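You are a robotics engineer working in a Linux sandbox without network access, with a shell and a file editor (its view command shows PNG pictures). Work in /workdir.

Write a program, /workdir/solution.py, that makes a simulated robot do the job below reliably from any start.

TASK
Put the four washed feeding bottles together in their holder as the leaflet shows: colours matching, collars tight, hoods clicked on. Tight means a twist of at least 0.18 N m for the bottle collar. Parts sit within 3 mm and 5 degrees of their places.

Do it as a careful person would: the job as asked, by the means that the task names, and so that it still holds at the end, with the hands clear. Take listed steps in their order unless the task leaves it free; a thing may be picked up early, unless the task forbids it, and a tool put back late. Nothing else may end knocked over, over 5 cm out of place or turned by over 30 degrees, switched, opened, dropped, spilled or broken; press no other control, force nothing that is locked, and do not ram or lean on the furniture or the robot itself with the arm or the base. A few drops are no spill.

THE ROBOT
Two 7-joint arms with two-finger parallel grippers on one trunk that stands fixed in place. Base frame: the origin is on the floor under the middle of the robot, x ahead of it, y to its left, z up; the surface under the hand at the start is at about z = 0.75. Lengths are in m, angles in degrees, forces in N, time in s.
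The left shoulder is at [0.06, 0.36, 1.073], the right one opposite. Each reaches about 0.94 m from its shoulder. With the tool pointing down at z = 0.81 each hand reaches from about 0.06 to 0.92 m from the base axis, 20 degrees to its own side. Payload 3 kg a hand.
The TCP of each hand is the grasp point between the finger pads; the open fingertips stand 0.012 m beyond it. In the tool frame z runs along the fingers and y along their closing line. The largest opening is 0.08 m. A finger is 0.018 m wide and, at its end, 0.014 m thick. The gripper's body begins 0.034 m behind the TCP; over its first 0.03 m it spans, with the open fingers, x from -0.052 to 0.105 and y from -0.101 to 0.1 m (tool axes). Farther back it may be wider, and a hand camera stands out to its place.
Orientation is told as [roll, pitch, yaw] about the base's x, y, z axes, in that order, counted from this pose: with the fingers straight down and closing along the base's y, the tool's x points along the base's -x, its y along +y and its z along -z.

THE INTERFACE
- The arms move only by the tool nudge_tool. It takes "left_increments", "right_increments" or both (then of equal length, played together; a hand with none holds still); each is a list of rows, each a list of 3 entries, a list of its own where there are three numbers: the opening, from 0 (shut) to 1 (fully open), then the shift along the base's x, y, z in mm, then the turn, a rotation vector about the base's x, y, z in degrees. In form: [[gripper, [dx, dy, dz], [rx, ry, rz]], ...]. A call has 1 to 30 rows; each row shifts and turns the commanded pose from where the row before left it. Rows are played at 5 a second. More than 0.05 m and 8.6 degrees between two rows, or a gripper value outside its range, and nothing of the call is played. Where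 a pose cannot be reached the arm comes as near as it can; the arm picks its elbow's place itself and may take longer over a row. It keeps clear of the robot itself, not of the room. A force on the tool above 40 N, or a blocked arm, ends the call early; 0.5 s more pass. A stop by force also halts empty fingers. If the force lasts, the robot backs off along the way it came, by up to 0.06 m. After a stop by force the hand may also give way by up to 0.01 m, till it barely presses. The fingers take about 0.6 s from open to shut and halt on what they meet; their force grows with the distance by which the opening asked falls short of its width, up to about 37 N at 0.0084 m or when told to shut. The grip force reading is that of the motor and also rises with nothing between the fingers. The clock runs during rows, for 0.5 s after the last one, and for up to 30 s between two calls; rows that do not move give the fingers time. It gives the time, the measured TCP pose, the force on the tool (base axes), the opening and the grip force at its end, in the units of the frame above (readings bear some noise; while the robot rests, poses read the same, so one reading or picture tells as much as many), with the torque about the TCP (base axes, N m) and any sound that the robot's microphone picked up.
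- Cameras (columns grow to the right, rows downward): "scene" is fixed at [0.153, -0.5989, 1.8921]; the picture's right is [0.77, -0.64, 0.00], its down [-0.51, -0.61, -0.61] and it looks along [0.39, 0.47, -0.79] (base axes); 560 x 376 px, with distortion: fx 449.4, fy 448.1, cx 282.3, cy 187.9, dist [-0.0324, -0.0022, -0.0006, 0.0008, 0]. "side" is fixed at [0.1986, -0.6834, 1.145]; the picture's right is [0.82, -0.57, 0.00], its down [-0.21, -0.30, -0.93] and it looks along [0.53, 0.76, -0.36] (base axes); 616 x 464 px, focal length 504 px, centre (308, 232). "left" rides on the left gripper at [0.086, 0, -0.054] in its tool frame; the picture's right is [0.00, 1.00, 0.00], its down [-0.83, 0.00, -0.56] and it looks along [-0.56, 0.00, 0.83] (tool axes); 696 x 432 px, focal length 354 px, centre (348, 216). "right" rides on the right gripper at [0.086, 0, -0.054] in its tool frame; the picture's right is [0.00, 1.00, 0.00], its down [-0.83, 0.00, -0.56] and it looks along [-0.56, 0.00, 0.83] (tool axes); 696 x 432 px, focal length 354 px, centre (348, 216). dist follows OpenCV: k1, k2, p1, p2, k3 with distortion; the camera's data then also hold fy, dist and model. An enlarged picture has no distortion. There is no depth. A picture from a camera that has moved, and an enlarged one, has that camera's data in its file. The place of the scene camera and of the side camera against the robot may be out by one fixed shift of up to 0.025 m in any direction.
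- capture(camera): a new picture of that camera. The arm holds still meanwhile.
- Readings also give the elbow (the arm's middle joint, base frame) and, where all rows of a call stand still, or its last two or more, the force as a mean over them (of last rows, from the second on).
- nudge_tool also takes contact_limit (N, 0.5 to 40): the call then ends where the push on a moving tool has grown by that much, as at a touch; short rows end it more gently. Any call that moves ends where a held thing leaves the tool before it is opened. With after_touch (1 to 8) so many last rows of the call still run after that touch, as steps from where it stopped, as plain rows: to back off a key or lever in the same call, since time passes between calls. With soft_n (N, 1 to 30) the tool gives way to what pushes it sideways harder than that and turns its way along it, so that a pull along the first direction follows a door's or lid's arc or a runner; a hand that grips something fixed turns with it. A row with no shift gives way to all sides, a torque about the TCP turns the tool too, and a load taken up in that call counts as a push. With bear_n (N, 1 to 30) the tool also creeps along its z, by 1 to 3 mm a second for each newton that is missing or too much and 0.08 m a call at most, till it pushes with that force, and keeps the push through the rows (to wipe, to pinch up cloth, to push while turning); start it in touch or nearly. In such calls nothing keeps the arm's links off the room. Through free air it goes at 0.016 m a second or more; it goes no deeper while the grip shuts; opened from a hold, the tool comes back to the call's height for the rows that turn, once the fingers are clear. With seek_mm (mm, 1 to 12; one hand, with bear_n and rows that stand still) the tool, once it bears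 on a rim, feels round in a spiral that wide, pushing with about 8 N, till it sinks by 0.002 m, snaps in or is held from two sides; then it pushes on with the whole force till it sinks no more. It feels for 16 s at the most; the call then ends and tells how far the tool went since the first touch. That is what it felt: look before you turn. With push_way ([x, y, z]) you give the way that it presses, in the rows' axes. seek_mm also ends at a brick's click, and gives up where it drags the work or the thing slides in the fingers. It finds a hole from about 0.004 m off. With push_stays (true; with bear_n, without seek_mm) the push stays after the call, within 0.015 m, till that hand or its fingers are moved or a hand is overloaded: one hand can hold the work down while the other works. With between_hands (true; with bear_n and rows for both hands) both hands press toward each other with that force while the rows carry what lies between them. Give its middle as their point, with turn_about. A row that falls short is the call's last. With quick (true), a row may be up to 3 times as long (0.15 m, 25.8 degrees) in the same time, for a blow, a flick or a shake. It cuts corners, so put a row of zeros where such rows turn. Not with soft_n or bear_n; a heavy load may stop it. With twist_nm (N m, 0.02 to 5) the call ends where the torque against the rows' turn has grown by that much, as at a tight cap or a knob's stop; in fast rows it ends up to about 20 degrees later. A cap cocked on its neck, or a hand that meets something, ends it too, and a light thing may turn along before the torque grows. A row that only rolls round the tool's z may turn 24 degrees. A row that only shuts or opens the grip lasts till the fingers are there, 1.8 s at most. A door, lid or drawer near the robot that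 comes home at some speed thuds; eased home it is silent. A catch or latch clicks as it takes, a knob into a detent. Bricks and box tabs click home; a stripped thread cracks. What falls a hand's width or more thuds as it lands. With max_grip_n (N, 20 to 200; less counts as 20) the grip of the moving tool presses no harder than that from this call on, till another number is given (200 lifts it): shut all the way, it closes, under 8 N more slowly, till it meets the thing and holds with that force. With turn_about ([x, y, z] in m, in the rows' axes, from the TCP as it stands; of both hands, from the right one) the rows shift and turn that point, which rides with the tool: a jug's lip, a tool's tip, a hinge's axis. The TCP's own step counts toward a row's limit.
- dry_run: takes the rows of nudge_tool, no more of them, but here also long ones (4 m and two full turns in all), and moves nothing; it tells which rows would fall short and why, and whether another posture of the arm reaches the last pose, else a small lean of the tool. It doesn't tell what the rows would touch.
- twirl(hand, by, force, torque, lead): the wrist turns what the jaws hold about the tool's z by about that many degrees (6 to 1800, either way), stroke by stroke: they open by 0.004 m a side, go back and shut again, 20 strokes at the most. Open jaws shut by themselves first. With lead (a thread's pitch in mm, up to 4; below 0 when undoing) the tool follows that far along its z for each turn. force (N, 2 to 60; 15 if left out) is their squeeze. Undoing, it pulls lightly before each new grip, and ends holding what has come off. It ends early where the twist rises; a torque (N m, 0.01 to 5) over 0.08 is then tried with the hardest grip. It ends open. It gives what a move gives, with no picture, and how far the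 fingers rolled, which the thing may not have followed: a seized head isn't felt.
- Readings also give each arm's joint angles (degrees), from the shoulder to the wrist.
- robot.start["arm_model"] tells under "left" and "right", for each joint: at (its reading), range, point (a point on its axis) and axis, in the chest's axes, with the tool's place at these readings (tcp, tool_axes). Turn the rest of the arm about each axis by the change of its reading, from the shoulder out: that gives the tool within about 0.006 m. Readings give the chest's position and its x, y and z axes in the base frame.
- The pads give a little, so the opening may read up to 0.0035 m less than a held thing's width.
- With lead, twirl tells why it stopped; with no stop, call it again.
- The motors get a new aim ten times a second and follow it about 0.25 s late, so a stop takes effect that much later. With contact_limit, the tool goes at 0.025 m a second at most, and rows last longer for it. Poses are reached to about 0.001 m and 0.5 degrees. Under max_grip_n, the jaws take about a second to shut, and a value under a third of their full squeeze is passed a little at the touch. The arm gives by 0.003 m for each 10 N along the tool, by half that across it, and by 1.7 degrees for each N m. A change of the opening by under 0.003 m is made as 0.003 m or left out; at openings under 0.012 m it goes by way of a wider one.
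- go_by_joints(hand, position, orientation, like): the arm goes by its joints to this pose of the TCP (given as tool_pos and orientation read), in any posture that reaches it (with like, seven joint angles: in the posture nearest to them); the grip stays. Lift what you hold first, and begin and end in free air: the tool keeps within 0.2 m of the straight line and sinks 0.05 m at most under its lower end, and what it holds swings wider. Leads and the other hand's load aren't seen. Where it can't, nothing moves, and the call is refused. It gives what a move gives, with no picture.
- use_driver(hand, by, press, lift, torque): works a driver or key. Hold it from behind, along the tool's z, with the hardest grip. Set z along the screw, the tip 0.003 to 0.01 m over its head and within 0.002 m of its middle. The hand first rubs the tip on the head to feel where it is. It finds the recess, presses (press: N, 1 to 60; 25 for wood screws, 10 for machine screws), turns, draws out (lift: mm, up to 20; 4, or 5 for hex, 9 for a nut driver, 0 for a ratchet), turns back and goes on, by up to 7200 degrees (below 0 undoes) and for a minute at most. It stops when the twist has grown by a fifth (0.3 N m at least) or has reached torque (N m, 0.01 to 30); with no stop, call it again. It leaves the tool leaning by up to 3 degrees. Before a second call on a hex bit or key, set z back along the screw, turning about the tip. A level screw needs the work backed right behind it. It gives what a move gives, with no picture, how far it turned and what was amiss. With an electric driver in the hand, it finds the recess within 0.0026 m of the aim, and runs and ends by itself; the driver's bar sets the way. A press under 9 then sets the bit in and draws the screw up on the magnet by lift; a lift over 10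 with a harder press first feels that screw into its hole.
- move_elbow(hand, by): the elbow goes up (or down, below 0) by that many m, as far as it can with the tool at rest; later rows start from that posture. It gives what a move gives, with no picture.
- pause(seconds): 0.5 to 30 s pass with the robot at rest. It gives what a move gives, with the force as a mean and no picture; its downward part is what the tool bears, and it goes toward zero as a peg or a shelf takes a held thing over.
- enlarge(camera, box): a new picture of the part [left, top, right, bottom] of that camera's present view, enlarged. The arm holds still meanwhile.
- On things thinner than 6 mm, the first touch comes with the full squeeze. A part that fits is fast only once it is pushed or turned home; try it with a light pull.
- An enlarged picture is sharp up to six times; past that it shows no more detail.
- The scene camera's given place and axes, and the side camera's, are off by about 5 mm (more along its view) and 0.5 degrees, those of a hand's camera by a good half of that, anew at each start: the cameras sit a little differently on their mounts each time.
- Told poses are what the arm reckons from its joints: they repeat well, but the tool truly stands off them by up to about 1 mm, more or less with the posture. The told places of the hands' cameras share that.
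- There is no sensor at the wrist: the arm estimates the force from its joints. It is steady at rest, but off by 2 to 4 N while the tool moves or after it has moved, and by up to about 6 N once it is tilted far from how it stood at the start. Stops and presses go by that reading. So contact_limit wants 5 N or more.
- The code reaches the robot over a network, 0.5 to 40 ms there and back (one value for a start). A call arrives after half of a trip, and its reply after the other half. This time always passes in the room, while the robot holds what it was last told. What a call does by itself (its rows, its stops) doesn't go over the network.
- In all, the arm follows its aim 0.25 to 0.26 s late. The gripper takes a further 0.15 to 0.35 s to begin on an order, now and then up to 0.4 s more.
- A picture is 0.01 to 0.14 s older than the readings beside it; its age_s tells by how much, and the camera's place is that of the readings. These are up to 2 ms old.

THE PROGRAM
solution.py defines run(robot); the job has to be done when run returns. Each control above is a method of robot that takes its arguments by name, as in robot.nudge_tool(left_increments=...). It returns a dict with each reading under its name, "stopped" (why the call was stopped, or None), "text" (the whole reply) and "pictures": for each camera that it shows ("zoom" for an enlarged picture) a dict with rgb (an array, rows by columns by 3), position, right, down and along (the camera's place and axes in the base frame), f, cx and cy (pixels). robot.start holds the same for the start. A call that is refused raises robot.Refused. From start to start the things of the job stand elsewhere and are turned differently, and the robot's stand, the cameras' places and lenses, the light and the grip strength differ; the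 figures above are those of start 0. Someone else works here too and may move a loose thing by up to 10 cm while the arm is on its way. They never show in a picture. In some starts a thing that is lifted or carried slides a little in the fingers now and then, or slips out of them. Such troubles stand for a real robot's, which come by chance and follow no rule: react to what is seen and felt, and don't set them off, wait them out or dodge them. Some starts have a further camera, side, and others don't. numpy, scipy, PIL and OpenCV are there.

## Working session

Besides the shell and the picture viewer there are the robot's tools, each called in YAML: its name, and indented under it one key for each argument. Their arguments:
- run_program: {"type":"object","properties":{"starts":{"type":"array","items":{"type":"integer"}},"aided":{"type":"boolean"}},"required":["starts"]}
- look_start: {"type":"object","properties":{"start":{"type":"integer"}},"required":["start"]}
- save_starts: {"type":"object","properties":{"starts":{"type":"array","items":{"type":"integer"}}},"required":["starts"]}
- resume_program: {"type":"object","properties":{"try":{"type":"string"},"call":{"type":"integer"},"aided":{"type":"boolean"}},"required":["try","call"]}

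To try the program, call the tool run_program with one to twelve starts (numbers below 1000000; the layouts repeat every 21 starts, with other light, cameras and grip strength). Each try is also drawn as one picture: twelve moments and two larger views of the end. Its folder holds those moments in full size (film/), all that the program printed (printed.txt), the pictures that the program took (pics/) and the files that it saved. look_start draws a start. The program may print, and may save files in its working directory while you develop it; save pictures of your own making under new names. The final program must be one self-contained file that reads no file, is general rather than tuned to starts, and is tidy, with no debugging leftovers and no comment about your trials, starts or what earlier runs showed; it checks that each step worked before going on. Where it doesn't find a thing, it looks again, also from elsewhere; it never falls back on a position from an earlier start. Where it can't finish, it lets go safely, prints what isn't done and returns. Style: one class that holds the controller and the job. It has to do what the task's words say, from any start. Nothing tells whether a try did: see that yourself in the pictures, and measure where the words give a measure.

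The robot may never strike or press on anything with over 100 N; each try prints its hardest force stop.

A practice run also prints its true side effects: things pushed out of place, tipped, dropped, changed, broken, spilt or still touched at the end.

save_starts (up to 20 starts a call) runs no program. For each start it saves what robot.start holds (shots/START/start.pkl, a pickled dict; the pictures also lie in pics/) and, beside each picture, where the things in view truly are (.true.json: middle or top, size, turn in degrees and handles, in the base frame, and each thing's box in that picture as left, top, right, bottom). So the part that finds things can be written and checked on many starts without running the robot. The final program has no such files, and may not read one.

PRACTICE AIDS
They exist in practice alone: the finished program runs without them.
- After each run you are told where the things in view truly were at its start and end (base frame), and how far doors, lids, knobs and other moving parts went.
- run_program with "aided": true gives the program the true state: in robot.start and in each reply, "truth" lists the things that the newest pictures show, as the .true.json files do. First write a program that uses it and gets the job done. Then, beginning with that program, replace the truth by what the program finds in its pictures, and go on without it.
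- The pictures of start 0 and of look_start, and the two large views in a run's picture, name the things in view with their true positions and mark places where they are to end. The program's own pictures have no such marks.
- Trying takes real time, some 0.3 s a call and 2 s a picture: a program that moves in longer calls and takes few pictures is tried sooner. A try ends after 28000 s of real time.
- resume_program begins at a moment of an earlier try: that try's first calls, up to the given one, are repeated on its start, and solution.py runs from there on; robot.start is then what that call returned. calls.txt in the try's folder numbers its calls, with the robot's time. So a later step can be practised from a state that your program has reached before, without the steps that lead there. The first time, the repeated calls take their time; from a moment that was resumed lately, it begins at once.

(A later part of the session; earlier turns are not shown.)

```bash
cd /workdir; sed -n 1,330p src/b_vision.py
```

```text
TABLE, MAT, PLATE = .750, .758, .760        # heights of the table top, the mats and the holder's plate
BLOCK_TOP, BLOCK_PITCH = .826, .08          # height and spacing of the drying blocks
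RING_PITCH = .0782                          # spacing of the holder's rings
LEAFLET = .416, .31, np.radians(60)         # its width, length and lean
COLOURS = ('pink', 'blue', 'yellow', 'green')
TINTS = {'tube': 'white', 'teat': 'amber'}  # the parts that fit any bottle
CAMERA = np.array([.086, 0, -.054])         # the hand camera's place and line of sight in the tool frame
SIGHT = np.array([-.563, 0, .826])

# Every part is round: its section as (radius, height) in mm, and the tilts at which it may be found.
SECTIONS = {
    'ring': [(26, 0), (29.2, 0), (29.3, 24), (26, 24)],
    'bottle': [(0, 0), (23, 0), (24.9, 2.5), (24.9, 87.2), (23.9, 89.4), (18.5, 96), (18.5, 112), (14.8, 112), (14.8, 96),
               (22.9, 86), (22.9, 2), (0, 2)],
    'tube': [(0, 0), (4, 0), (4, 60), (12, 60), (14.5, 66), (17.5, 66), (17.5, 69), (7.5, 69), (7.5, 80.6), (6, 82), (0, 82)],
    'teat': [(0, 0), (18, 0), (18, 2.9), (12.5, 2.9), (12.5, 16.2), (11.6, 18), (5.8, 24.2), (5.3, 26), (5.7, 33),
             (4.7, 35.2), (2.3, 36.8), (0, 37.5)],
    'collar': [(0, 0), (24.6, 0), (24.6, 13), (21.6, 13), (21.6, 18.7), (20.6, 20), (13, 20), (13, 1), (0, 1)],
    'hood': [(22.5, 0), (24.3, 0), (24.3, 27), (16.3, 44.8), (13.2, 46.7), (0, 46.7), (0, 45), (15, 44), (22.5, 27)],
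}
TILTS = {'bottle': [0, 20, 45, 65, 90, 180], 'tube': [0, 78], 'teat': [0, 22, 112], 'collar': [0, 15, 90, 180],
         'hood': [0, 15, 90, 115, 180]}
LYING = {'bottle': 90, 'tube': 78, 'teat': 112, 'collar': 90, 'hood': 90}
FLOORS = {('ring', 0): [PLATE], ('tube', 0): [TABLE, MAT, MAT + 8 * MM], ('tube', 78): [TABLE, MAT]}

# Edges of a finger pad that the hand camera sees: both ends in mm from the pad's middle, and the way outward.
PAD_EDGES = [((9, 2, 9.1), (9, 8, 9.1), (0, 0, 1)), ((9, 9.25, -4), (9, 9.25, 7), (0, 1, 0)),
             ((-8.8, 3, -5.7), (-8.8, 7.5, -5.7), (-1, 0, 0)), ((-7, 8.4, -5.7), (6, 8.4, -5.7), (0, 1, 0))]

# For each colour: its range of hue, its least saturation, and the mix of L, a, b and chroma that is higher
# on such a part than around it.
PALETTE = {'pink': (310, 376, .15, (0, 1, -.3, 0)), 'blue': (200, 275, .13, (0, 0, -1, 0)),
           'green': (68, 160, .17, (0, -1, 0, 0)), 'yellow': (35, 62, .4, (0, -.3, 1, 0)),
           'amber': (27, 46, .38, (0, .5, 1, 0)), 'white': (0, 0, .25, (.45, 0, 0, -.3))}


def make_shape(section):
    corners = np.array(section, float) * MM
    sides = np.roll(corners, -1, 0) - corners
    solid = np.zeros((int(corners[:, 1].max() * 1e4) + 21, int(corners[:, 0].max() * 1e4) + 11), np.uint8)
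    cv2.fillPoly(solid, [np.round(corners * 1e4 + [0, 10]).astype(np.int32)], 1)
    body = np.zeros((600, 300), np.uint8)
    cv2.fillPoly(body, [np.round(corners / MM + [0, 200]).astype(np.int32)], 1)
    body = np.maximum.accumulate(body[:, ::-1], 1)[:, ::-1]
    gap = cv2.distanceTransform(1 - body, cv2.DIST_L2, 5) - cv2.distanceTransform(body.copy(), cv2.DIST_L2, 5)
    return Record(corners=corners, sides=sides, normals=unit(np.c_[sides[:, 1], -sides[:, 0]]), gap=gap * MM,
                  solid=cv2.erode(solid, np.ones((5, 5), np.uint8)) > 0, radius=corners[:, 0].max(),
                  height=corners[:, 1].max(), probes={})


SHAPES = {kind: make_shape(section) for kind, section in SECTIONS.items()}


def make_part(kind, colour, base, axis=UP):
    return Record(kind=kind, colour=colour, p=np.array(base, float), a=unit(axis), squash=np.eye(3), quality=0.)


def make_box(centre, axes, half):
    points = centre + lattice(-np.array(half), half, 7) @ axes
    return Record(kind='box', p=np.array(centre), axes=axes, half=np.array(half), points=points)


def lattice(low, high, count=2):
    """Evenly spaced points that fill a box; by default its corners."""
    return np.array(np.meshgrid(*np.linspace(low, high, count).T)).reshape(3, -1).T


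def without(things, parts):
    return [thing for thing in things if all(thing is not part for part in parts)]


def middle(part):
    return part.p + part.a * SHAPES[part.kind].height / 2


def depth_below(kind, a):
    """How far a part with this axis reaches down from its base point."""
    r, z = SHAPES[kind].corners.T
    return np.max(r * np.hypot(a[..., :1], a[..., 1:2]) - z * a[..., 2:], axis=-1)


def gap_to(part, points):
    """Distance of points from the surface of a part or box, below zero inside it."""
    d = points - part.p
    if part.kind == 'box':
        beyond = np.abs(d @ part.axes.T) - part.half
        return np.linalg.norm(np.maximum(beyond, 0), axis=-1) + np.minimum(beyond.max(-1), 0)
    z = d @ part.a
    r = np.sqrt(np.maximum(np.einsum('...i,...i', d, d) - z * z, 0))
    return SHAPES[part.kind].gap[np.clip(z / MM + 200.5, 0, 599).astype(int), np.minimum(r / MM + .5, 299).astype(int)]


def pierces(shape, points, ways, steps):
    """Whether rays in a part's own frame pass through its material."""
    Q = points[:, None] + ways[:, None] * steps[..., None]
    r = np.minimum(np.hypot(Q[..., 0], Q[..., 1]) * 1e4, shape.solid.shape[1] - 1).astype(int)
    return shape.solid[np.clip(Q[..., 2] * 1e4 + 10, 0, shape.solid.shape[0] - 1).astype(int), r].any(1)


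def contour(shape, out, up, spacing):
    """The edges of a shape seen from (out, 0, up): points, tangents, normals, and which lie on its silhouette."""
    rows = []
    for (r, z), side, before, after in zip(shape.corners, shape.sides, np.roll(shape.normals, 1, 0), shape.normals):
        count = int(2 * np.pi * r / spacing)
        angle = (np.arange(count) + .5) * 2 * np.pi / max(count, 1)
        lit0, lit1 = (n[0] * (out * np.cos(angle) - r) + n[1] * (up - z) > 0 for n in (before, after))
        rim = (lit0 != lit1) & (before[0] * after[1] > before[1] * after[0])
        keep = rim | (lit0 & lit1 & (before @ after < .8))
        rows.append(np.broadcast_arrays(r, z, angle[keep], *unit(before + after), 0, rim[keep]))
        grazing = (after[0] * r - after[1] * (up - z)) / (after[0] * out + 1e-12)
        if after[0] > .05 and abs(grazing) < 1:
            count = round(np.linalg.norm(side) / spacing)
            s = (np.arange(count) + .5) / max(count, 1)
            rows += [np.broadcast_arrays(r + s * side[0], z + s * side[1], sign * np.arccos(grazing), *after, 1, 1)
                     for sign in (1, -1)]
    r, z, angle, nr, nz, straight, rim = np.hstack(rows)
    c, s = np.cos(angle), np.sin(angle)
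    P, N = np.c_[r * c, r * s, z], np.c_[nr * c, nr * s, nz]
    T = np.where(straight[:, None] > 0, np.c_[-nz * c, -nz * s, nr], np.c_[-s, c, 0 * c])
    ways = unit([out, 0, up] - P)
    steps = np.r_[np.arange(.8, 6, .7), np.arange(6, 30, 1.5), np.arange(30, 1e3 * shape.height + 25, 3)] * MM
    seen = ~pierces(shape, P, ways, steps)
    P, T, N, ways = P[seen], T[seen], N[seen], ways[seen]
    outward = unit(np.cross(T, ways))
    return P, outward * np.sign(np.sum(outward * N, 1))[:, None], T, (rim[seen] > 0) & ~pierces(shape, P, -ways, steps)


def facing(a, to_eye):
    """Axes of a part with z along a and x toward the eye, as rows."""
    x = unit(to_eye - np.sum(to_eye * a, -1, keepdims=True) * a + 1e-9)
    return np.stack([x, np.cross(a, x), a], -2)


def outline(part, eye, spacing):
    """The part's edges as seen from the eye, in the base frame."""
    axes = facing(part.a, eye - part.p)
    out, _, up = axes @ (eye - part.p)
    P, N, T, silhouette = contour(SHAPES[part.kind], out, up, spacing)
    return part.p + P @ axes @ part.squash, N @ axes, T @ axes, silhouette


def hidden(points, eye, parts):
    """Which points lie behind one of the parts or boxes."""
    behind, ways, far = np.zeros(len(points), bool), unit(eye - points), np.linalg.norm(eye - points, axis=1)
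    for part in parts:
        if part.kind == 'box':
            ends = [(k * part.half - (points - part.p) @ part.axes.T) / (ways @ part.axes.T + 1e-9) for k in (-1, 1)]
            behind |= np.maximum(np.min(ends, 0).max(1), MM) < np.minimum(np.max(ends, 0).min(1), far)
            continue
        shape, to_part = SHAPES[part.kind], middle(part) - points
        along, size = np.sum(to_part * ways, 1), np.hypot(shape.radius, shape.height / 2)
        near = (np.linalg.norm(to_part - along[:, None] * ways, axis=1) < size) & (along > -size) & (along < far + size)
        if near.any():
            axes = np.vstack([across(part.a), part.a]).T
            steps = np.clip(along[near, None] + np.arange(-size, size, 1.5 * MM), 1.5 * MM, far[near, None])
            behind[near] |= pierces(shape, (points[near] - part.p) @ axes, ways[near] @ axes, steps)
    return behind


def make_view(picture, lens, tool, opening):
    """A picture of a hand camera, with the colour balance and mounting error in lens, taken at this tool pose."""
    rgb = picture['rgb']
    if picture.get('dist') is not None:
        K = np.array([[picture['f'], 0, picture['cx']], [0, picture.get('fy', picture['f']), picture['cy']], [0, 0, 1]])
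        rgb = cv2.undistort(rgb, K, np.array(picture['dist']), None, K + np.diag([0, K[0, 0] - K[1, 1], 0]))
    view = Record(rgb=rgb, lens=lens, tool=tool, opening=opening, f=picture['f'], told=np.array(picture['position']),
                  centre=np.array([picture['cx'], picture['cy']]) - .5,
                  told_axes=turn(rotvec(np.array([picture['right'], picture['down'], picture['along']]))))
    develop(view)
    return view


def develop(view):
    """Work out what follows from a view's picture and lens."""
    rgb = cv2.GaussianBlur(view.rgb.astype(np.float32) / 255 * view.lens.gain.astype(np.float32), (0, 0), .8).clip(0, 1)
    view.lab, view.hsv, view.tint = cv2.cvtColor(rgb, cv2.COLOR_RGB2Lab), cv2.cvtColor(rgb, cv2.COLOR_RGB2HSV), [None]
    aim(view)
    view.clear = np.zeros(rgb.shape[:2], np.uint8)
    view.clear[3:-3, 3:-3] = 1
    for sign in (1, -1):
        pad = lattice([-11, -.5, -11], [11, 15.5, 14])
        for finger in (pad, np.vstack([lattice([-11, 8, -9], [11, 16, -8]), lattice([-12, 8, -34], [12, 29, -27])])):
            points = (finger * MM + [0, view.opening / 2, 0]) * [1, sign, 1]
            blot(view.clear, view, view.tool[0] + points @ view.tool[1].T)


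def aim(view):
    view.eye = view.told + view.lens.shift @ view.told_axes
    view.axes = turn(-view.lens.twist) @ view.told_axes


def project(view, points):
    Q = (points - view.eye) @ view.axes.T
    return Q[..., :2] / np.maximum(Q[..., 2:], .01) * view.f + view.centre


def blot(mask, view, points):
    ahead = points[(points - view.eye) @ view.axes[2] > .02]
    if len(ahead):
        cv2.fillConvexPoly(mask, cv2.convexHull(np.round(project(view, ahead)).astype(np.int32)), 0)


def sample(image, pixels, smooth=cv2.INTER_NEAREST):
    """The image's values at these pixels, zero outside it."""
    flat = pixels.reshape(-1, 2).astype(np.float32)
    padded = np.vstack([flat, np.zeros((-len(flat) % 1024 + 1024, 2), np.float32)]).reshape(-1, 1024, 2)
    values = cv2.remap(image, padded, None, smooth).reshape(-1, *image.shape[2:])
    return values[:len(flat)].reshape(pixels.shape[:-1] + image.shape[2:])


def colour_map(view, colour):
    """For each pixel: the colour's strength, and whether its hue and saturation fit."""
    if view.tint[0] != colour:
        low, high, least, mix = PALETTE[colour]
        hue, saturation, _ = cv2.split(view.hsv)
        strength = np.dstack([view.lab, np.hypot(view.lab[..., 1], view.lab[..., 2])]) @ np.float32(mix)
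        fits = ((hue - low) % 360 < high - low) & (saturation > least) if high else saturation < least
        view.tint = colour, np.dstack([strength, fits.astype(np.float32)])
    return view.tint[1]


def unexplained(view, parts):
    """Mask of the pixels that show neither the fingers nor one of the parts or boxes."""
    mask = view.clear.copy()
    angle = np.linspace(0, 2 * np.pi, 16, endpoint=False)
    for part in parts:
        if part.kind == 'box':
            blot(mask, view, part.points)
            continue
        circle = np.c_[np.cos(angle), np.sin(angle)] @ across(part.a)
        rims = [part.p + z * part.a + r * circle for r, z in SHAPES[part.kind].corners]
        for first, second in zip(rims, rims[1:]):
            blot(mask, view, np.vstack([first, second]))
    return mask


def probes(shape, elevation, distance):
    """Pairs of points just inside and outside a shape's silhouette, counted from its middle."""
    if (elevation, distance) not in shape.probes:
        angle, far = np.radians(elevation * 8 + 4), .1 * 1.5 ** distance
        P, N, _, silhouette = contour(shape, far * np.sin(angle), far * np.cos(angle) + shape.height / 2, 2 * MM)
        pick = np.flatnonzero(silhouette)
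        pick = pick[np.linspace(0, len(pick) - 1, 48).astype(int)]
        P = P[pick] - UP * shape.height / 2
        shape.probes[elevation, distance] = np.float32(np.vstack([P - 2 * MM * N[pick], P + 2 * MM * N[pick]]))
    return shape.probes[elevation, distance]


def match(kind, colour, views, masks, middles, axes):
    """For rows of poses: how well a silhouette of that colour shows there, from 0 to 1."""
    total, seen = np.zeros(len(middles)), np.full(len(middles), .25)
    for view, mask in zip(views, masks):
        image = np.dstack([colour_map(view, colour), mask.astype(np.float32)])
        to_eye = view.eye - middles
        far = np.linalg.norm(to_eye, axis=1)
        pixels = project(view, middles)
        inside = np.all(np.abs(pixels - view.centre) < view.centre + 10, 1)
        elevation = np.minimum(np.degrees(np.arccos(np.clip(np.sum(to_eye * axes, 1) / far, -1, 1))) // 8, 21)
        group = np.where(inside, elevation * 10 + np.round(np.log(far / .1) / np.log(1.5)).clip(0, 5), -1).astype(int)
        for key in np.unique(group[inside]):
            rows = group == key
            Q = probes(SHAPES[kind], *divmod(key, 10)) @ np.float32(facing(axes[rows], to_eye[rows]) @ view.axes.T)
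            Q -= np.float32(to_eye[rows] @ view.axes.T)[:, None]
            inner, outer = np.split(sample(image, Q[..., :2] / Q[..., 2:] * view.f + np.float32(view.centre)), 2, 1)
            visible = inner[..., 2] * outer[..., 2]
            total[rows] += np.mean(visible * inner[..., 1] * np.clip((inner[..., 0] - outer[..., 0]) / 10, 0, 1), 1)
            seen[rows] += np.mean(visible, 1)
    return total / seen


def grid(centre, reach, step):
    x, y = (np.arange(-r, r + step / 2, step) for r in np.broadcast_to(reach, 2))
    return np.stack(np.meshgrid(x + centre[0], y + centre[1], indexing='ij'), -1)


def at_height(xy, z):
    return np.concatenate([xy, np.full(xy.shape[:-1] + (1,), z)], -1)


def mosaic(views, masks, images, points):
    """The mean over the views of what their images show at these points, and how many views see each."""
    total = count = 0
    for view, mask, image in zip(views, masks, images):
        values = sample(np.dstack([image * mask, mask]).astype(np.float32), project(view, points))
        total, count = total + values[..., 0], count + values[..., 1]
    return total / np.maximum(count, 1), count


def standing_out(view, colour):
    """Where a patch of the colour, no bigger than a part, stands out from what lies around it."""
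    strength, fits = cv2.split(colour_map(view, colour))
    size = int(view.f * (.045 if colour in ('white', 'amber') else .075) / max(view.eye[2] - MAT, .1))
    return fits * (cv2.morphologyEx(strength, cv2.MORPH_TOPHAT, np.ones((size, size), np.uint8)) > 7)


def climb(kind, colour, views, masks, centre, axis):
    """The part that matches best near a pose, with its score."""
    random, half = np.random.default_rng(0), SHAPES[kind].height / 2
    for size in (4, 3, 2, 1.5, 1):
        steps = random.normal(size=(120, 6)) * size * (random.random((120, 6)) < .6)
        steps[0] = 0
        steps[:, 2] *= len(views) > 1
        middles = centre + steps[:, :3] * MM
        axes = unit(axis + steps[:, 3:] * (kind != 'ring') * MM / max(half, .02))
        scores = match(kind, colour, views, masks, middles, axes)
        centre, axis = middles[scores.argmax()], axes[scores.argmax()]
    part = make_part(kind, colour, centre - axis * half, axis)
    part.score = scores.max()
    return part


def search(kind, colour, views, masks, centre, reach, tilts=(0,), count=1, known=()):
    """For each tilt, the likeliest parts of this kind and colour that rest on the table within reach of the centre."""
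    shape, xy, found = SHAPES[kind], grid(centre, reach, 3 * MM), []
    patches = [standing_out(view, colour) for view in views]
    for tilt in tilts:
        turns = max(1, round(np.sin(np.radians(tilt)) * (12 + shape.height * 300)))
        ways = unit(heading(np.arange(turns) * 2 * np.pi / turns) * np.sin(np.radians(tilt)) + UP * np.cos(np.radians(tilt)))
        for floor in FLOORS.get((kind, tilt), [TABLE + 4 * MM]):
            points = at_height(xy, floor + depth_below(kind, ways[0]) + ways[0, 2] * shape.height / 2)
            thick = UP * 27 * MM * (kind == 'tube' and not tilt)
            share, seen = mosaic(views, masks, patches, points + thick)
            width = 3 if kind == 'tube' and tilt else 17 if kind in ('ring', 'collar') else int(shape.radius / 3e-3)
            share = cv2.blur(share * (seen > 0), (width, width))
            for other in known:
                share[gap_to(other, points) < .3 * shape.radius * (kind != 'tube')] = 0
            cells = points[share > max(.08, np.sort(share, None)[-min(share.size, 1200 if tilt else 4000)])]
            middles, axes = np.repeat(cells, turns, 0), np.tile(ways, (len(cells), 1))
            scores = match(kind, colour, views, masks, middles, axes)
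            for _ in range(count):
```

```bash
cd /workdir; sed -n 330,640p src/b_vision.py; cat dev/logging_tail.py; cat dev/rp.py; cat dev/tubeset.py
```

```text
            for _ in range(count):
                if scores.max(initial=0) > .2:
                    best = scores.argmax()
                    found.append(climb(kind, colour, views, masks, middles[best], axes[best]))
                    scores[np.linalg.norm(middles - middles[best], axis=1) < .025] = 0
    return found


def search_perched(kind, colour, views, masks, tops):
    """For each of these base points, the likeliest part of this kind and colour that rests there, straight or askew."""
    random, half, found = np.random.default_rng(0), SHAPES[kind].height / 2, []
    for top in tops:
        size = random.random((1500, 1)) * (np.arange(1500) > 0)[:, None]
        axes = unit(UP + size * random.normal(size=(1500, 3)) * [.4, .4, 0])
        middles = top + half * axes + size * random.normal([0, 0, .008], .007, (1500, 3))
        best = match(kind, colour, views, masks, middles, axes).argmax()
        found.append(climb(kind, colour, views, masks, middles[best], axes[best]))
    return found


def overlap(part, other):
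    """Whether two parts would take up the same room."""
    axis = part.p + np.outer(np.linspace(.25, .75, 5), part.a * SHAPES[part.kind].height)
    return np.sum(gap_to(other, axis) < (0 if part.kind == 'tube' else .3 * SHAPES[part.kind].radius)) > 1


def edge_offsets(view, colour, pixels, normals, silhouette, spread):
    """How far along the normals the picture's nearest edges lie (pixels), and how sure each is."""
    s = np.arange(-int(3 * spread + 3), int(3 * spread + 3) + 1.)
    line = pixels[:, None] + normals[:, None] * s[:, None]
    aside = 1.5 * normals[:, None, ::-1] * [-1, 1]
    profile = sum(sample(view.lab, line + k * aside, cv2.INTER_LINEAR) for k in (-1, 0, 1)) / 3
    slope = np.linalg.norm(profile[:, 2:] - profile[:, :-2], axis=2) / 2
    before, peak, after = slope[:, :-2], slope[:, 1:-1], slope[:, 2:]
    place = s[2:-2] + np.clip(.5 * (before - after) / np.minimum(before - 2 * peak + after, -1e-6), -1, 1)
    sure = ((peak >= before) & (peak > after)) * peak ** 2 / (peak ** 2 + 2.)
    if colour:
        strength = sample(colour_map(view, colour), line, cv2.INTER_LINEAR)[..., 0]
        sure *= np.where(silhouette[:, None] & (strength[:, 4:] > strength[:, :-4] + 2), .3, 1)
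    best = np.argmax(sure * peak ** .3 * np.exp(-.5 * (place / spread) ** 2), 1)[:, None]
    return np.take_along_axis(place, best, 1)[:, 0], np.take_along_axis(sure, best, 1)[:, 0]


def best_shift(view, colour, pixels, normals, reach, inset):
    """The shift of a silhouette in the picture, within reach (pixels), at which it best meets its colour."""
    shifts = grid((0, 0), reach, max(1., inset / 2)).reshape(-1, 1, 2)
    inner, outer = (sample(colour_map(view, colour), pixels + shifts + k * inset * normals) for k in (-1, 1))
    scores = np.mean(inner[..., 1] * np.clip((inner[..., 0] - outer[..., 0]) / 12, 0, 1), 1)
    scores *= 1 - .1 * np.sum(shifts[:, 0] ** 2, 1) / reach ** 2
    near = np.linalg.norm(shifts[:, 0] - shifts[scores.argmax(), 0], axis=1) < 2 * inset
    weights = near * np.maximum(scores - .9 * scores.max(), 0) + 1e-9
    return weights @ shifts[:, 0] / weights.sum(), scores.max()


def measure(view, colour, points, outward, tangents, silhouette, spread, reach=0.):
    """Edge equations of model points in a view: the way that each would move its edge, the offset (m) and a weight."""
    pixels = project(view, points)
    scale = view.f / ((points - view.eye) @ view.axes[2])
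    normals = unit(project(view, points + tangents * 1e-4) - pixels)[:, ::-1] * [1, -1]
    normals *= np.sign(np.sum((project(view, points + outward * 1e-4) - pixels) * normals, 1))[:, None]
    ways = normals @ view.axes[:2] - np.outer(np.sum(normals * (pixels - view.centre), 1) / view.f, view.axes[2])
    if reach:
        edge = slice(None, None, 1 + silhouette.sum() // 80)
        shift, score = best_shift(view, colour, pixels[silhouette][edge], normals[silhouette][edge],
                                  reach * scale.mean(), 1.6 * MM * scale.mean())
        return ways, normals @ shift / scale, np.full(len(points), score ** 3)
    width = max(spread * scale.mean(), .8)
    offsets, sure = edge_offsets(view, colour, pixels, normals, silhouette, width)
    return ways, offsets / scale, sure / (1 + (offsets / width) ** 2) ** 2


def pad_edges(view):
    """Edges of the black finger pads, which mark the tool frame in the picture."""
    rows = [[(point * MM + [0, view.opening / 2, 0]) * mirror, np.multiply(outward, mirror), unit(np.subtract(b, a)) * mirror]
            for a, b, outward in PAD_EDGES for point in np.linspace(a, b, 12) for mirror in ([1, 1, 1], [1, -1, 1])]
    points, outward, tangents = np.swapaxes(rows, 0, 1) @ view.tool[1].T
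    return view.tool[0] + points, outward, tangents, np.zeros(len(points), bool)


def visible_edges(part, view, others):
    """The part's edges that neither the fingers nor other things hide, or None if too few show."""
    far, size = np.linalg.norm(view.eye - middle(part)), SHAPES[part.kind].radius + SHAPES[part.kind].height
    if np.any(np.abs(project(view, middle(part)) - view.centre) > view.centre + view.f * size / far):
        return None
    edges = outline(part, view.eye, max(MM, far / 150))
    keep = sample(view.clear, project(view, edges[0])) > 0
    keep &= ~hidden(edges[0], view.eye, without(others, [part]))
    return [column[keep] for column in edges] if edges[3][keep].sum() >= 10 else None


def shift_parts(parts, shift, twist, pivot):
    for part in parts:
        part.p, part.a = pivot + shift + turn(twist) @ (part.p - pivot), turn(twist) @ part.a


def fit(groups, views, around=(), reach=0., doubt=(30, 30, 30, 40, 40, 40), frame=None, lenses=()):
    """Move each rigid group of parts till its edges meet those in the views; correct the given lenses as well.

    reach is how far off the groups may be at first. doubt tells the errors to expect in their place (mm) and
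    turn (degrees), in the base axes about their middles, or else in the frame, which is a place and its axes.
    """
    count, parts = len(groups), sum(groups, [])
    pivots = [frame[0] if frame else np.mean([middle(part) for part in group], 0) for group in groups]
    firm = np.kron(np.eye(2), frame[1] if frame else np.eye(3)) / np.r_[np.multiply(doubt[:3], MM), np.radians(doubt[3:])]
    stiffness = block_diag(*[firm @ firm.T] * count, *[np.diag([.005 ** -2] * 3 + [.005 ** -2] * 3)] * len(lenses))
    moved = np.concatenate([np.zeros(6 * count)] + [np.r_[lens.shift, lens.twist] for lens in lenses])
    for stage in [[(reach, 2.5), (.6 * reach, 2.5)]] * bool(reach) + [[(0, 1.5), (0, 1)], [(0, .7), (0, .5), (0, .35), (0, .35)]]:
        sightings = [(view, i, part, visible_edges(part, view, [*parts, *around]))
                     for view in views for i in range(count) for part in groups[i]]
        sightings += [(view, None, None, pad_edges(view)) for view in views if lenses]
        sightings = [sighting for sighting in sightings if sighting[3]]
        for coarse, spread in stage:
            H, g, support = stiffness.copy(), -stiffness @ moved, {id(part): np.zeros(2) for part in parts}
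            for view, i, part, edges in sightings:
                ways, offsets, weights = measure(view, part and part.colour, *edges, spread * MM, coarse * bool(part))
                J = np.zeros((len(ways), len(moved) // 6, 6))
                if part:
                    J[:, i] = np.c_[ways, np.cross(edges[0] - pivots[i], ways)]
                    support[id(part)] += np.sum(weights * (.5 + .5 * edges[3])), np.sum(.5 + .5 * edges[3])
                for k in [k for k, lens in enumerate(lenses) if lens is view.lens]:
                    J[:, count + k] = -np.c_[ways @ view.axes.T, np.cross(edges[0] - view.eye, ways) @ view.axes.T]
                J, weights = J.reshape(len(ways), -1), weights / np.sum((edges[0] - view.eye) ** 2 * 1e-4, 1)
                H += J.T @ (J * weights[:, None])
                g += J.T @ (weights * offsets)
            step = np.linalg.solve(H, g).reshape(-1, 2, 3)
            moved += step.ravel()
            for view, i, part, edges in sightings:
                if part:
                    edges[0] = pivots[i] + step[i, 0] + (edges[0] - pivots[i]) @ turn(step[i, 1]).T
            for i in range(count):
                shift_parts(groups[i], *step[i], pivots[i])
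                pivots[i] = pivots[i] + step[i, 0]
            for lens, (shift, twist) in zip(lenses, moved.reshape(-1, 2, 3)[count:].copy()):
                lens.shift, lens.twist = shift, twist
            for view in views:
                aim(view)
    for part in parts:
        part.quality = support[id(part)][0] / (support[id(part)][1] + 5)


def refine(part, views, around, reach, doubt):
    """Fit one part, starting from several tilts as well as from its own pose."""
    half, others = SHAPES[part.kind].height / 2, without(around, [part])
    axes = [part.a, part.a, *unit(part.a + np.vstack([across(part.a), -across(part.a)]) * min(.33, .006 / half))]
    trials = [make_part(part.kind, part.colour, middle(part) - a * half, a) for a in axes + [UP] * int(part.a[2] > .8)]
    for trial in trials:
        fit([[trial]], views, others, reach * (trial is not trials[0]), doubt)
    best = max(trials, key=lambda trial: trial.quality + .05 * (trial.a[2] > .9995) + .02 * (trial is trials[0]))
    part.p, part.a, part.quality = best.p, best.a, best.quality


def squared(grip, p, a):
    """A part's base point and axis in the tool frame, once the pads have closed on it."""
    on, a = p + grip.stretch.mean() * a, unit(a * ([0, 1, 0] if abs(a[1]) > .75 else [1, 0, 1]))
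    return on * [1, 0, 1] - grip.stretch.mean() * a, a


def fit_held(hold, view):
    """The part between the pads as the view shows it. It may have slid or swung there, but not across the pads.
    A tube swings easily, and in the hand's shadow its colour tells nothing. A teat does not swing."""
    (p, R), (base, a), tube, trials = view.tool, squared(hold.grip, hold.p, hold.a), hold.kind == 'tube', []
    starts, doubt = {'tube': (product([0], (0, 4, 8), np.linspace(-.44, .44, 9)), (1.5, .4, 1.5, 1, 3, 1)),
                     'teat': (product([3], (0, 4, 9), [0]), (2, .4, 2, .2, .2, .2))
                     }.get(hold.kind, (product([3], (0, 4, 9), (0, -.13, .13)), (3, .4, 3, 1, 6, 1)))
    for reach, slide, swing in [(0, 0, 0), *starts]:
        swung = R @ turn([0, swing, 0])
        part = make_part(hold.kind, None if tube else hold.colour, p + swung @ (base - slide * MM * R[2] * [1, 0, 1]), swung @ a)
        if hold.grip.ask:
            part.squash = np.eye(3) - max(1 - view.opening / hold.grip.width, 0) * np.outer(R[:, 1], R[:, 1])
        fit([[part]], [view], (), reach * MM, doubt, (p, R))
        moved = np.linalg.norm(middle(part) - p - R @ middle(hold))
        trials.append((part.quality - (moved / .3 if tube else moved / .1), part))
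    if tube:
        trials[1:] = [(score - .15, part) for score, part in trials[1:] if part.quality > .4]
    return max(trials, key=lambda trial: trial[0])[1]


def shows(part, views, around):
    """Whether the part's silhouette shows in the views at its supposed place. Most of a tube may be hidden."""
    masks = [unexplained(view, [thing for thing in around if thing is not part and
                                np.linalg.norm(view.eye - thing.p) < np.linalg.norm(view.eye - part.p)]) for view in views]
    return match(part.kind, part.colour, views, masks, middle(part)[None], part.a[None])[0] > (.2 if part.kind == 'tube' else .47)


def row_of_rings(found):
    """The feet of the four rings, from the parts found for each colour; None unless three of them agree."""
    best, most, anchors = None, 2, [(k, part.p[:2]) for k, parts in enumerate(found) for part in parts]
    for (i, first), (j, second) in permutations(anchors, 2):
        row = first + np.outer(np.arange(4) - i, unit((second - first) * (j - i))) * RING_PITCH
        count = sum(max(0, 1 - (np.linalg.norm(place - row[k]) / .02) ** 2) for k, place in anchors)
        if count > most:
            best, most = at_height(row, PLATE), count
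    return best


def balance(views):
    """Colour gains that make the whitest things in these views neutral."""
    pixels = np.vstack([view.rgb[::4, ::4].reshape(-1, 3) for view in views]).astype(float)
    pixels = pixels[pixels.max(1) < 250]
    white = np.median(pixels[pixels.min(1) >= np.percentile(pixels.min(1), 97)], 0)
    return white.mean() / white


def pad_shift(views):
    """Roughly how far the camera of these views sits from its told place, by where the black pads show."""
    view, light = views[0], np.log(np.mean([view.lab[..., 0] for view in views], 0) + 5)
    (points, outward, _, _), best = pad_edges(view), np.zeros(3)
    for step in (1.2 * MM, .3 * MM):
        shifts = best + step * np.stack(np.meshgrid(*map(np.arange, (-7, -7, -14), (8, 8, 15))), -1).reshape(-1, 1, 3)
        inner, outer = (sample(light, project(view, points + k * (step + .3 * MM) * outward - shifts @ view.axes))
                        for k in (-1, 1))
        best = shifts[np.mean(np.clip(outer - inner, 0, .8) - .1 * inner, 1).argmax(), 0]
    return view.lens.shift + best


def leaflet_corners(x, y, yaw):
    """Corners of the leaflet's face, for rows of places of its lower edge."""
    width, length, lean = LEAFLET
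    foot, back, left = at_height(np.stack([x, y], -1), TABLE), heading(yaw), heading(yaw + np.pi / 2) * width / 2
    rise = length * (back * np.cos(lean) + UP * np.sin(lean))
    return np.stack([foot + left, foot - left, foot - left + rise, foot + left + rise], -2)


def find_leaflet(views, holder):
    """The leaflet on its stand behind the holder, as a box."""
    best, span = np.r_[holder[:2] + [.23, 0], 0], np.array([.11, .16, .4])
    for _ in range(3):
        places = lattice(best - span, best + span, 15)
        corners, scores = leaflet_corners(*places.T), 0
        sides = np.roll(corners, -1, 1) - corners
        edges = (corners + np.linspace(.04, .8, 10)[:, None, None, None] * sides)[:, :, [0, 1, 3]]
        inward = unit(np.roll(sides, -1, 1))[:, [0, 1, 3]] * (3 * MM + span[0] / 14)
        for view in views:
            image = np.dstack([colour_map(view, 'white'), view.clear.astype(np.float32)])
            inner, outer = (sample(image, project(view, edges + k * inward)) for k in (1, -1))
            paper = inner[..., 1] * np.clip((inner[..., 0] - outer[..., 0]) / 12, 0, 1)
            scores += np.sum(inner[..., 2] * outer[..., 2] * (paper - .3), (0, 2))
        best, span = places[scores.argmax()], span / 3
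    corners = leaflet_corners(*best)
    axes = unit([corners[1] - corners[0], corners[3] - corners[0]])
    axes = np.vstack([axes, np.cross(*axes)])
    return make_box(corners.mean(0) - .06 * axes[2], axes, (LEAFLET[0] / 2, LEAFLET[1] / 2, .06))


def find_holes(views, masks, centre, reach):
    """Places that may be drying blocks, told by the dark hole in the grey top of each."""
< truncated lines 247-323 >
...  def __init__(s, r): s.r = r; s.start = r.start; s.Refused = r.Refused
    def __getattr__(s, n):
        def f(**k):
            _J.calls += 1; r = getattr(s.r, n)(**k)
            _J.text = r['text']
            if r.get('truth'): _J.truth = r['truth']
            if n not in ('capture', 'dry_run'):
                with open('trace.txt', 'a') as f: f.write(f"{_J.calls} {n} {r['clock']:.1f} " + ' | '.join(' '.join(str(r[h + c]) for c in ('_tool_pos', '_orientation', '_joint angles', '_elbow', '_force', '_torque', '_gripper_width', '_grasp_force')) for h in SIDE if h + '_increments' in k or k.get('hand') == h) + '\n')
            return r
        return f
def _truth(p):
    T = [t for t in getattr(_J, 'truth', []) if {'bottle': 'feeding', 'ring': 'xx'}.get(p.kind, p.kind) in t['name']]
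    if not T: return ''
    t = min(T, key=lambda t: np.linalg.norm(middle(p) - t['centre'])); e = (middle(p) - t['centre']) / MM
    return f" ERR {e.round(1)} tilt {t['tilt']}" if np.linalg.norm(e) < 25 else ''
class Logged(BottleAssembly):
    def __init__(s, robot):
        super().__init__(_Counted(robot)); _J.job = s; s.last = None; s.inhand = []
    def call(s, control, **k):
        st = super().call(control, **k)
        if st or s.state.get('heard'):
            h = k.get('hand') or [h for h in SIDE if h + '_increments' in k][0]
            print(_t(), '   stop', (st or '')[:130].split('; the comm')[0], s.state.get('heard'), s.state[h + '_tool_pos'], 'F', s.state[h + '_force'], 'w', s.state[h + '_gripper_width'])
        return st
    def flush(s):
        if s.last:
            v, name = s.last; s.last = None; _draw(v, s.loose + sum(s.stacks.values(), []) + s.inhand, name); s.inhand = []
    def play(s, hand, steps, **k):
        s.flush(); r = super().play(hand, steps, **k)
        if 'bear_n' in k: print(_t(), '   bear', k, s.state[hand + '_tool_pos'], 'F', s.state[hand + '_force'], 'w', s.state[hand + '_gripper_width'], [l[:200] for l in s.state['text'].split('\n') if not l.startswith(('left', 'right', 'chest', 'clock', 'truth'))] if 'seek_mm' in k else '')
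        return r
    def look(s, hand):
        v = super().look(hand); v.n = _J.calls; v.hand = hand; s.last = v, f'{_J.calls:04d}'
        _J.views[v.n] = (hand, v.tool, v.opening); return v
    def get_bearings(s):
        s.bearings = getattr(s, 'bearings', 0) + 1
        if s.bearings > 9 or time.time() - _J.t0 > 5400: raise KeyboardInterrupt
        super().get_bearings()
    def tour(s):
        s.views = super().tour(); return s.views
    def survey(s):
        t = time.process_time(); super().survey()
        print(_t(), 'SURVEY', s.centre(), len(s.fixtures) - 3, 'blocks; wanted', s.wanted(), f'cpu {time.process_time() - t:.0f}', [(l.shift / MM).round(1) for l in s.lenses.values()])
        print('   weak:', [_d(p) + f' s{getattr(p, "score", 0):.2f}' for p in s.loose if p.quality < .35 or getattr(p, 'score', 1) < .65])
        for v in s.views: _draw(v, s.loose + sum(s.stacks.values(), []), f'{v.n:04d}')
        s.last = None; s.dump()
    def dump(s):
        pickle.dump({k: v for k, v in vars(s).items() if k not in ('robot', 'state', 'views', 'last', 'inhand', 'floor') and not callable(v)}, open(f'state_{_J.calls:04d}.pkl', 'wb'))
        if _J.floor is not s.floor: pickle.dump(s.floor, open(f'floor_{_J.calls:04d}.pkl', 'wb')); _J.floor = s.floor
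        pickle.dump(_J.views, open('views.pkl', 'wb'))
    def next_step(s):
        s.flush(); s.dump(); print(_t(), 'STEP', s.left_to_do()[0][0], f'wall {time.time() - _J.t0:.0f} cpu {time.process_time():.0f}')
        if os.path.exists('/workdir/dev/STOP_AT') and s.left_to_do()[0][0] in open('/workdir/dev/STOP_AT').read(): raise KeyboardInterrupt
        try: super().next_step()
        except Exception: s.flush(); s.dump(); print(_t(), 'FAILED'); raise
    def close_on(s, part, costs):
        row, column = np.unravel_index(costs.argmin(), costs.shape); hand, hold = list(SIDE)[row], HOLDS[part.kind][column]
        was = middle(part); print(_t(), ' take', hand, _d(part), f'slant {np.degrees(np.arctan2(hold.a[0], -hold.a[2])):.0f} w{hold.grip.width}' + (f' MAKESHIFT {hold.a.round(2)} low {hold.grip.low}' if hold.risk else ''))
        try: return super().close_on(part, costs)
        finally: print(_t(), '   seen', _d(part), 'moved', ((middle(part) - was) / MM).round(1), _truth(part), 'tool', s.state[hand + '_orientation'], 'w', s.state[hand + '_gripper_width'], s.state[hand + '_grasp_force'])
    def check_held(s, hand, view):
        h = s.held[hand]; p, a = h.p, h.a; global fit_held; keep = fit_held; got = []
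        def spy(*k): got.append(keep(*k)); s.inhand = [got[0]]; return got[0]
        fit_held = spy
        try: part = super().check_held(hand, view)
        except RuntimeError: print(_t(), '   lost', _d(got[0]), view.opening, s.state[hand + '_grasp_force']); raise
        finally: fit_held = keep
        part.quality = got[0].quality
        print(_t(), f'   held d{((h.p - p) / MM).round(1)} da{np.degrees(np.cross(a, h.a)).round(1)} q{part.quality:.2f} w{view.opening} f{s.state[hand + "_grasp_force"]}', _truth(part)); return part
    def follow_stack(s, colour, view, around=()):
        k = s.stacks[colour]; was = k[len(k) > 1].p; p = super().follow_stack(colour, view, around); k = s.stacks[colour]
        print(_t(), f'   stack {colour} {(p / MM).round(1)} d{((p - was) / MM).round(1)} off-ring {((p - k[0].p) / MM).round(1)[:2]} q', [round(float(x.quality), 2) for x in k], _truth(k[len(k) > 1])); return p
    def descend(s, hand, p, R, *a):
        r = super().descend(hand, p, R, *a)
        if a and r < .003: return r
        print(_t(), f'   down {((s.pose(hand)[0] - p) / MM).round(1)} F', s.state[hand + '_force'], f'tilt {tilt_of(-R[:, 2]):.0f}'); return r
    def check_seated(s, hand, part, colour):
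        try: super().check_seated(hand, part, colour)
        finally: print(_t(), '   seated', _d(part), 'off', ((part.p - s.seat(part.kind, colour).p) / MM).round(1), _truth(part))
    def settle(s, hand, p, R):
        try: super().settle(hand, p, R)
        except RuntimeError: print(_t(), '   SHORT', p, Rotation.from_matrix(R @ DOWNWARD).as_euler('xyz', degrees=True).round(), s.state[hand + '_tool_pos'], s.state[hand + '_orientation'], s.state[hand + '_joint angles']); raise
    def reaches(s, hand, poses):
        r = super().reaches(hand, poses)
        if not r: print(_t(), '   DRY', hand, poses[-1][0], Rotation.from_matrix(poses[-1][1] @ DOWNWARD).as_euler('xyz', degrees=True).round(), _J.text[:260])
        return r
    def change_posture(s, hand, *a):
        was = s.state[hand + '_joint angles']; r = super().change_posture(hand, *a); print(_t(), '   posture', hand, was, s.state[hand + '_joint angles'] if r else 'REFUSED'); return r
    def set_down(s, hand, rest):
        print(_t(), ' set down', _d(rest)); super().set_down(hand, rest)
    def make_room(s):
        c = s.centre(); super().make_room(); print(_t(), 'ROOM', ((s.centre() - c) / MM).round(1), [round(float(stance(s.arms, {k: stack_up(v[0], ('bottle', 'teat')) for k, v in s.stacks.items()}, c, s.fixtures, s.floor)[0]), 1) for c in COLOURS])
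    def twist(s, hand):
        log, play = [], s.play
        def spy(*a, **k):
            r = play(*a, **k); log.append((s.state[hand + '_torque'][2], s.state[OTHER[hand] + '_torque'][2])); return r
        log.append((s.state[hand + '_torque'][2], s.state[OTHER[hand] + '_torque'][2])); s.play = spy
        try: r = super().twist(hand)
        finally: del s.play
        print(_t(), '   twist', hand, r, log, 'F', s.state[hand + '_force'], s.state[OTHER[hand] + '_force'], s.state[OTHER[hand] + '_joint angles']); return r
class Short(Logged):
    def left_to_do(s): return [x for x in super().left_to_do() if x[1] == s.only]
    def mount(s, kind):
        last = s.hold_costs(s.seat(kind, s.only)) + [np.inf if hold.risk else 0 for hold in HOLDS[kind]]
        part, first = min([(p, s.hold_costs(p)) for p in s.loose if p.kind == kind and p.colour == TINTS.get(kind, s.only)], key=lambda x: np.min(x[1] + last))
        if first.min() == np.inf: s.make_way(part)
        elif np.min(first + last) < 14: s.insert(s.take(part, first + last), s.only)
        else: s.shift(part, *s.resting_place(part, first, last))
    def tighten(s):
        rest = set(COLOURS) - {s.only}; s.tight |= rest
        try: super().tighten()
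        finally: s.tight -= rest
    def clear_front(s):
        rest = set(COLOURS) - {s.only}; s.tight |= rest
        try: super().clear_front()
        finally: s.tight -= rest
def run(robot):
    _J.views = {}; _J.floor = None
    job = Logged(robot)
    if os.path.exists('/workdir/dev/SHORT'):
        job = Short(robot); job.only = COLOURS[int(robot.start['right_tool_pos'][0] * 1e4) % 4]; print('ONLY', job.only, os.getcwd())
    if os.path.exists('/workdir/dev/SURVEY_ONLY'):
        job.let_go_safely(); job.survey()
        if job.wanted(): job.survey()
        try: exec(open('/workdir/dev/SURVEY_ONLY').read(), globals() | {'job': job})
        except Exception: print(traceback.format_exc())
        job.flush()
        pickle.dump(getattr(_J, 'truth', None), open('truth.pkl', 'wb')); print(_t(), 'END', f'wall {time.time() - _J.t0:.0f} cpu {time.process_time():.0f}'); return
    if RESUME:
        import glob
        for f in sorted(glob.glob(f'/workdir/runs/{RESUME[0]}/state_*.pkl')):
            if int(f[-8:-4]) <= RESUME[1]: vars(job).update(pickle.load(open(f, 'rb')))
        floors = [f for f in sorted(glob.glob(f'/workdir/runs/{RESUME[0]}/floor_*.pkl')) if int(f[-8:-4]) <= RESUME[1]]
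        job.floor = pickle.load(open(floors[-1], 'rb')) if floors else pickle.load(open('/tmp/scene105.pkl', 'rb'))[3]
        _J.calls = RESUME[1]
        for k, n in enumerate(('let_go_safely', 'survey') if RESUME[1] > 0 and not os.path.exists('/workdir/dev/RESURVEY') else ()):
            def once(k=k, n=n): delattr(job, n)
            setattr(job, n, once)
    try: job.run()
    except (Exception, KeyboardInterrupt): print(traceback.format_exc())
    job.flush(); job.dump(); print(_t(), 'END', f'wall {time.time() - _J.t0:.0f} cpu {time.process_time():.0f}')
import sys,os; os.environ['OMP_NUM_THREADS']=os.environ['OPENBLAS_NUM_THREADS']='1'
sys.path.insert(0,'/workdir/dev')
from vt import *
import json,copy
def state(run,call):
    S={}
    for f in sorted(glob.glob(f'/workdir/runs/{run}/state_*.pkl')):
        if int(f[-8:-4])<=call: S.update(pickle.load(open(f,'rb')))
    if 'floor' not in S:
        F=[f for f in sorted(glob.glob(f'/workdir/runs/{run}/floor_*.pkl')) if int(f[-8:-4])<=call]
        S['floor']=pickle.load(open(F[-1],'rb')) if F else pickle.load(open(f"/tmp/scene{105+int(run.split('start')[1])%21}.pkl",'rb'))[3]
    return Record(**S)
def view(run,call,S=None):
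    S=S or state(run,call); V=pickle.load(open(f'/workdir/runs/{run}/views.pkl','rb'))
    caps=[int(l.split()[0]) for l in open(f'/workdir/runs/{run}/calls.txt') if l.split()[-1]=='capture']
    pics=[f for f in sorted(glob.glob(f'/workdir/runs/{run}/pics/*.png'),key=lambda f:int(f.split('/')[-1].split('_')[0])) if not f.split('/')[-1].startswith('000')]
    f=pics[caps.index(call)-len(caps)]; P=json.load(open(f[:-3]+'json')); P['rgb']=cv2.imread(f)[...,::-1].copy()
    hand,tool,opening=V[call]; v=make_view(P,S.lenses[hand],tool,opening); v.hand=hand; return v
def things(S):
    R=[s[0] for s in S.stacks.values()]
    return S.loose+S.fixtures+sum(S.stacks.values(),[])+[holder_base(R)]
def nearest(S,p,kind=None): return min([x for x in S.loose if kind in(None,x.kind)],key=lambda x:np.linalg.norm(x.p[:2]-p[:2]))
def d(p): return f"{p.kind}/{p.colour} {(p.p / MM).round(1)} t{tilt_of(p.a):.1f} q{p.quality:.2f}"
def show(ims,n=2,scale=1): sheet(ims,'/tmp/a.png',n,scale)
exec(compile(open('/workdir/src/d_job.py').read(),'/workdir/src/d_job.py','exec'))
def job(run,call):
    j=BottleAssembly.__new__(BottleAssembly); vars(j).update(vars(state(run,call))); return j
import sys; sys.path.insert(0,'/workdir/dev')
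from rp import *
import re
def arr(s): return np.array(s.split(),float)
D=[];P=[]
for f in sorted(glob.glob('/workdir/runs/03[4-9]_*/log.txt')):
    run=f.split('/')[-2]
    if run.startswith('036'): continue
    L=open(f).read().split('\n'); hold=None; tr={int(l.split()[0]):l for l in open(f'/workdir/runs/{run}/trace.txt')}
    for l in L:
        m=re.match(r'\[(\d+) t\d+\]  take (\w+) (\w+)/\w+ \[(.*?)\].*slant (\S+) w(\S+)',l)
        if m:
            hold=None; kind=m.group(3); c0=int(m.group(1)); hand=m.group(2); base0=arr(m.group(4))*MM; slant=float(m.group(5)); w=float(m.group(6))
        m=re.match(r'\[(\d+) t\d+\]    seen tube/white \[(.*?)\] t(\d+) q(\S+) moved \[(.*?)\]( +ERR \[(.*?)\] tilt (\d+))?',l)
        if m:
            S=state(run,c0); part=nearest(S,base0,'tube'); c=int(m.group(1))
            mid=middle(part)+arr(m.group(5))*MM; base=arr(m.group(2))*MM; a=unit(mid-base)
            if m.group(7): P.append(Record(run=run,c=c,slant=slant,w=w,a=a,err=arr(m.group(7)),moved=arr(m.group(5)),t=int(m.group(3)),fresh=part.quality>0))
            g=re.findall(r'\[(.*?)\]',tr[max(k for k in tr if k<=c)]); p=np.array(eval(g[0])); R=Rotation.from_euler('xyz',eval(g[1]),degrees=True).as_matrix()@DOWNWARD
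            aa,centre=unit(a@R*[1,0,1]),(mid-p)@R*[1,0,1]
            hold=Record(kind='tube',colour='white',grip=GRIPS['tube'][0 if w>.01 else 1],a=aa,p=centre-aa*.041); n=0; first=copy.copy(hold)
        m=re.match(r'\[(\d+) t\d+\]    held d\[(.*?)\] da\[(.*?)\] q(\S+) .*?( +ERR \[(.*?)\] tilt (\d+))?$',l.rstrip())
        if m and hold and kind=='tube':
            prior=copy.copy(hold); hold=copy.copy(hold); hold.p=hold.p+arr(m.group(2))*MM; da=np.radians(arr(m.group(3))); hold.a=turn(da)@hold.a
            if m.group(6):
                c=int(m.group(1))
                try: v=view(run,c)
                except ValueError: continue
                p,R=v.tool
                true=middle(hold)-arr(m.group(6))*MM@R
                D.append(Record(run=run,c=c,slant=slant,w=w,n=n,first=first,prior=prior,old=hold,true=true,tilt=int(m.group(7)),q=float(m.group(4)),rgb=v.rgb,
                    pic=dict(rgb=v.rgb,f=v.f,position=v.told,cx=v.centre[0]+.5,cy=v.centre[1]+.5,right=v.told_axes[0],down=v.told_axes[1],along=v.told_axes[2]),lens=v.lens,tool=v.tool,opening=v.opening))
            n+=1
pickle.dump((D,P),open('/tmp/tubes.pkl','wb'))
print(len(D),len(P))
for sel,name in ((lambda x:x.t>45 and x.slant>0 and x.w>.01,'lying +'),(lambda x:x.t>45 and x.slant<0 and x.w>.01,'lying -'),(lambda x:x.t>45 and x.w<.01,'stem'),(lambda x:x.t<45,'upright')):
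    X=[x for x in P if sel(x) and np.linalg.norm(x.err)<6]
    c=np.array([x.err@x.a for x in X]); s=np.array([(x.err-x.moved)@x.a for x in X if x.fresh])
    print(name,len(X),'close along',c.mean().round(1),c.std().round(1),np.sort(c).round(1)[[0,-1]],'survey along',s.mean().round(1),s.std().round(1),np.sort(s).round(1)[[0,-1]])
```

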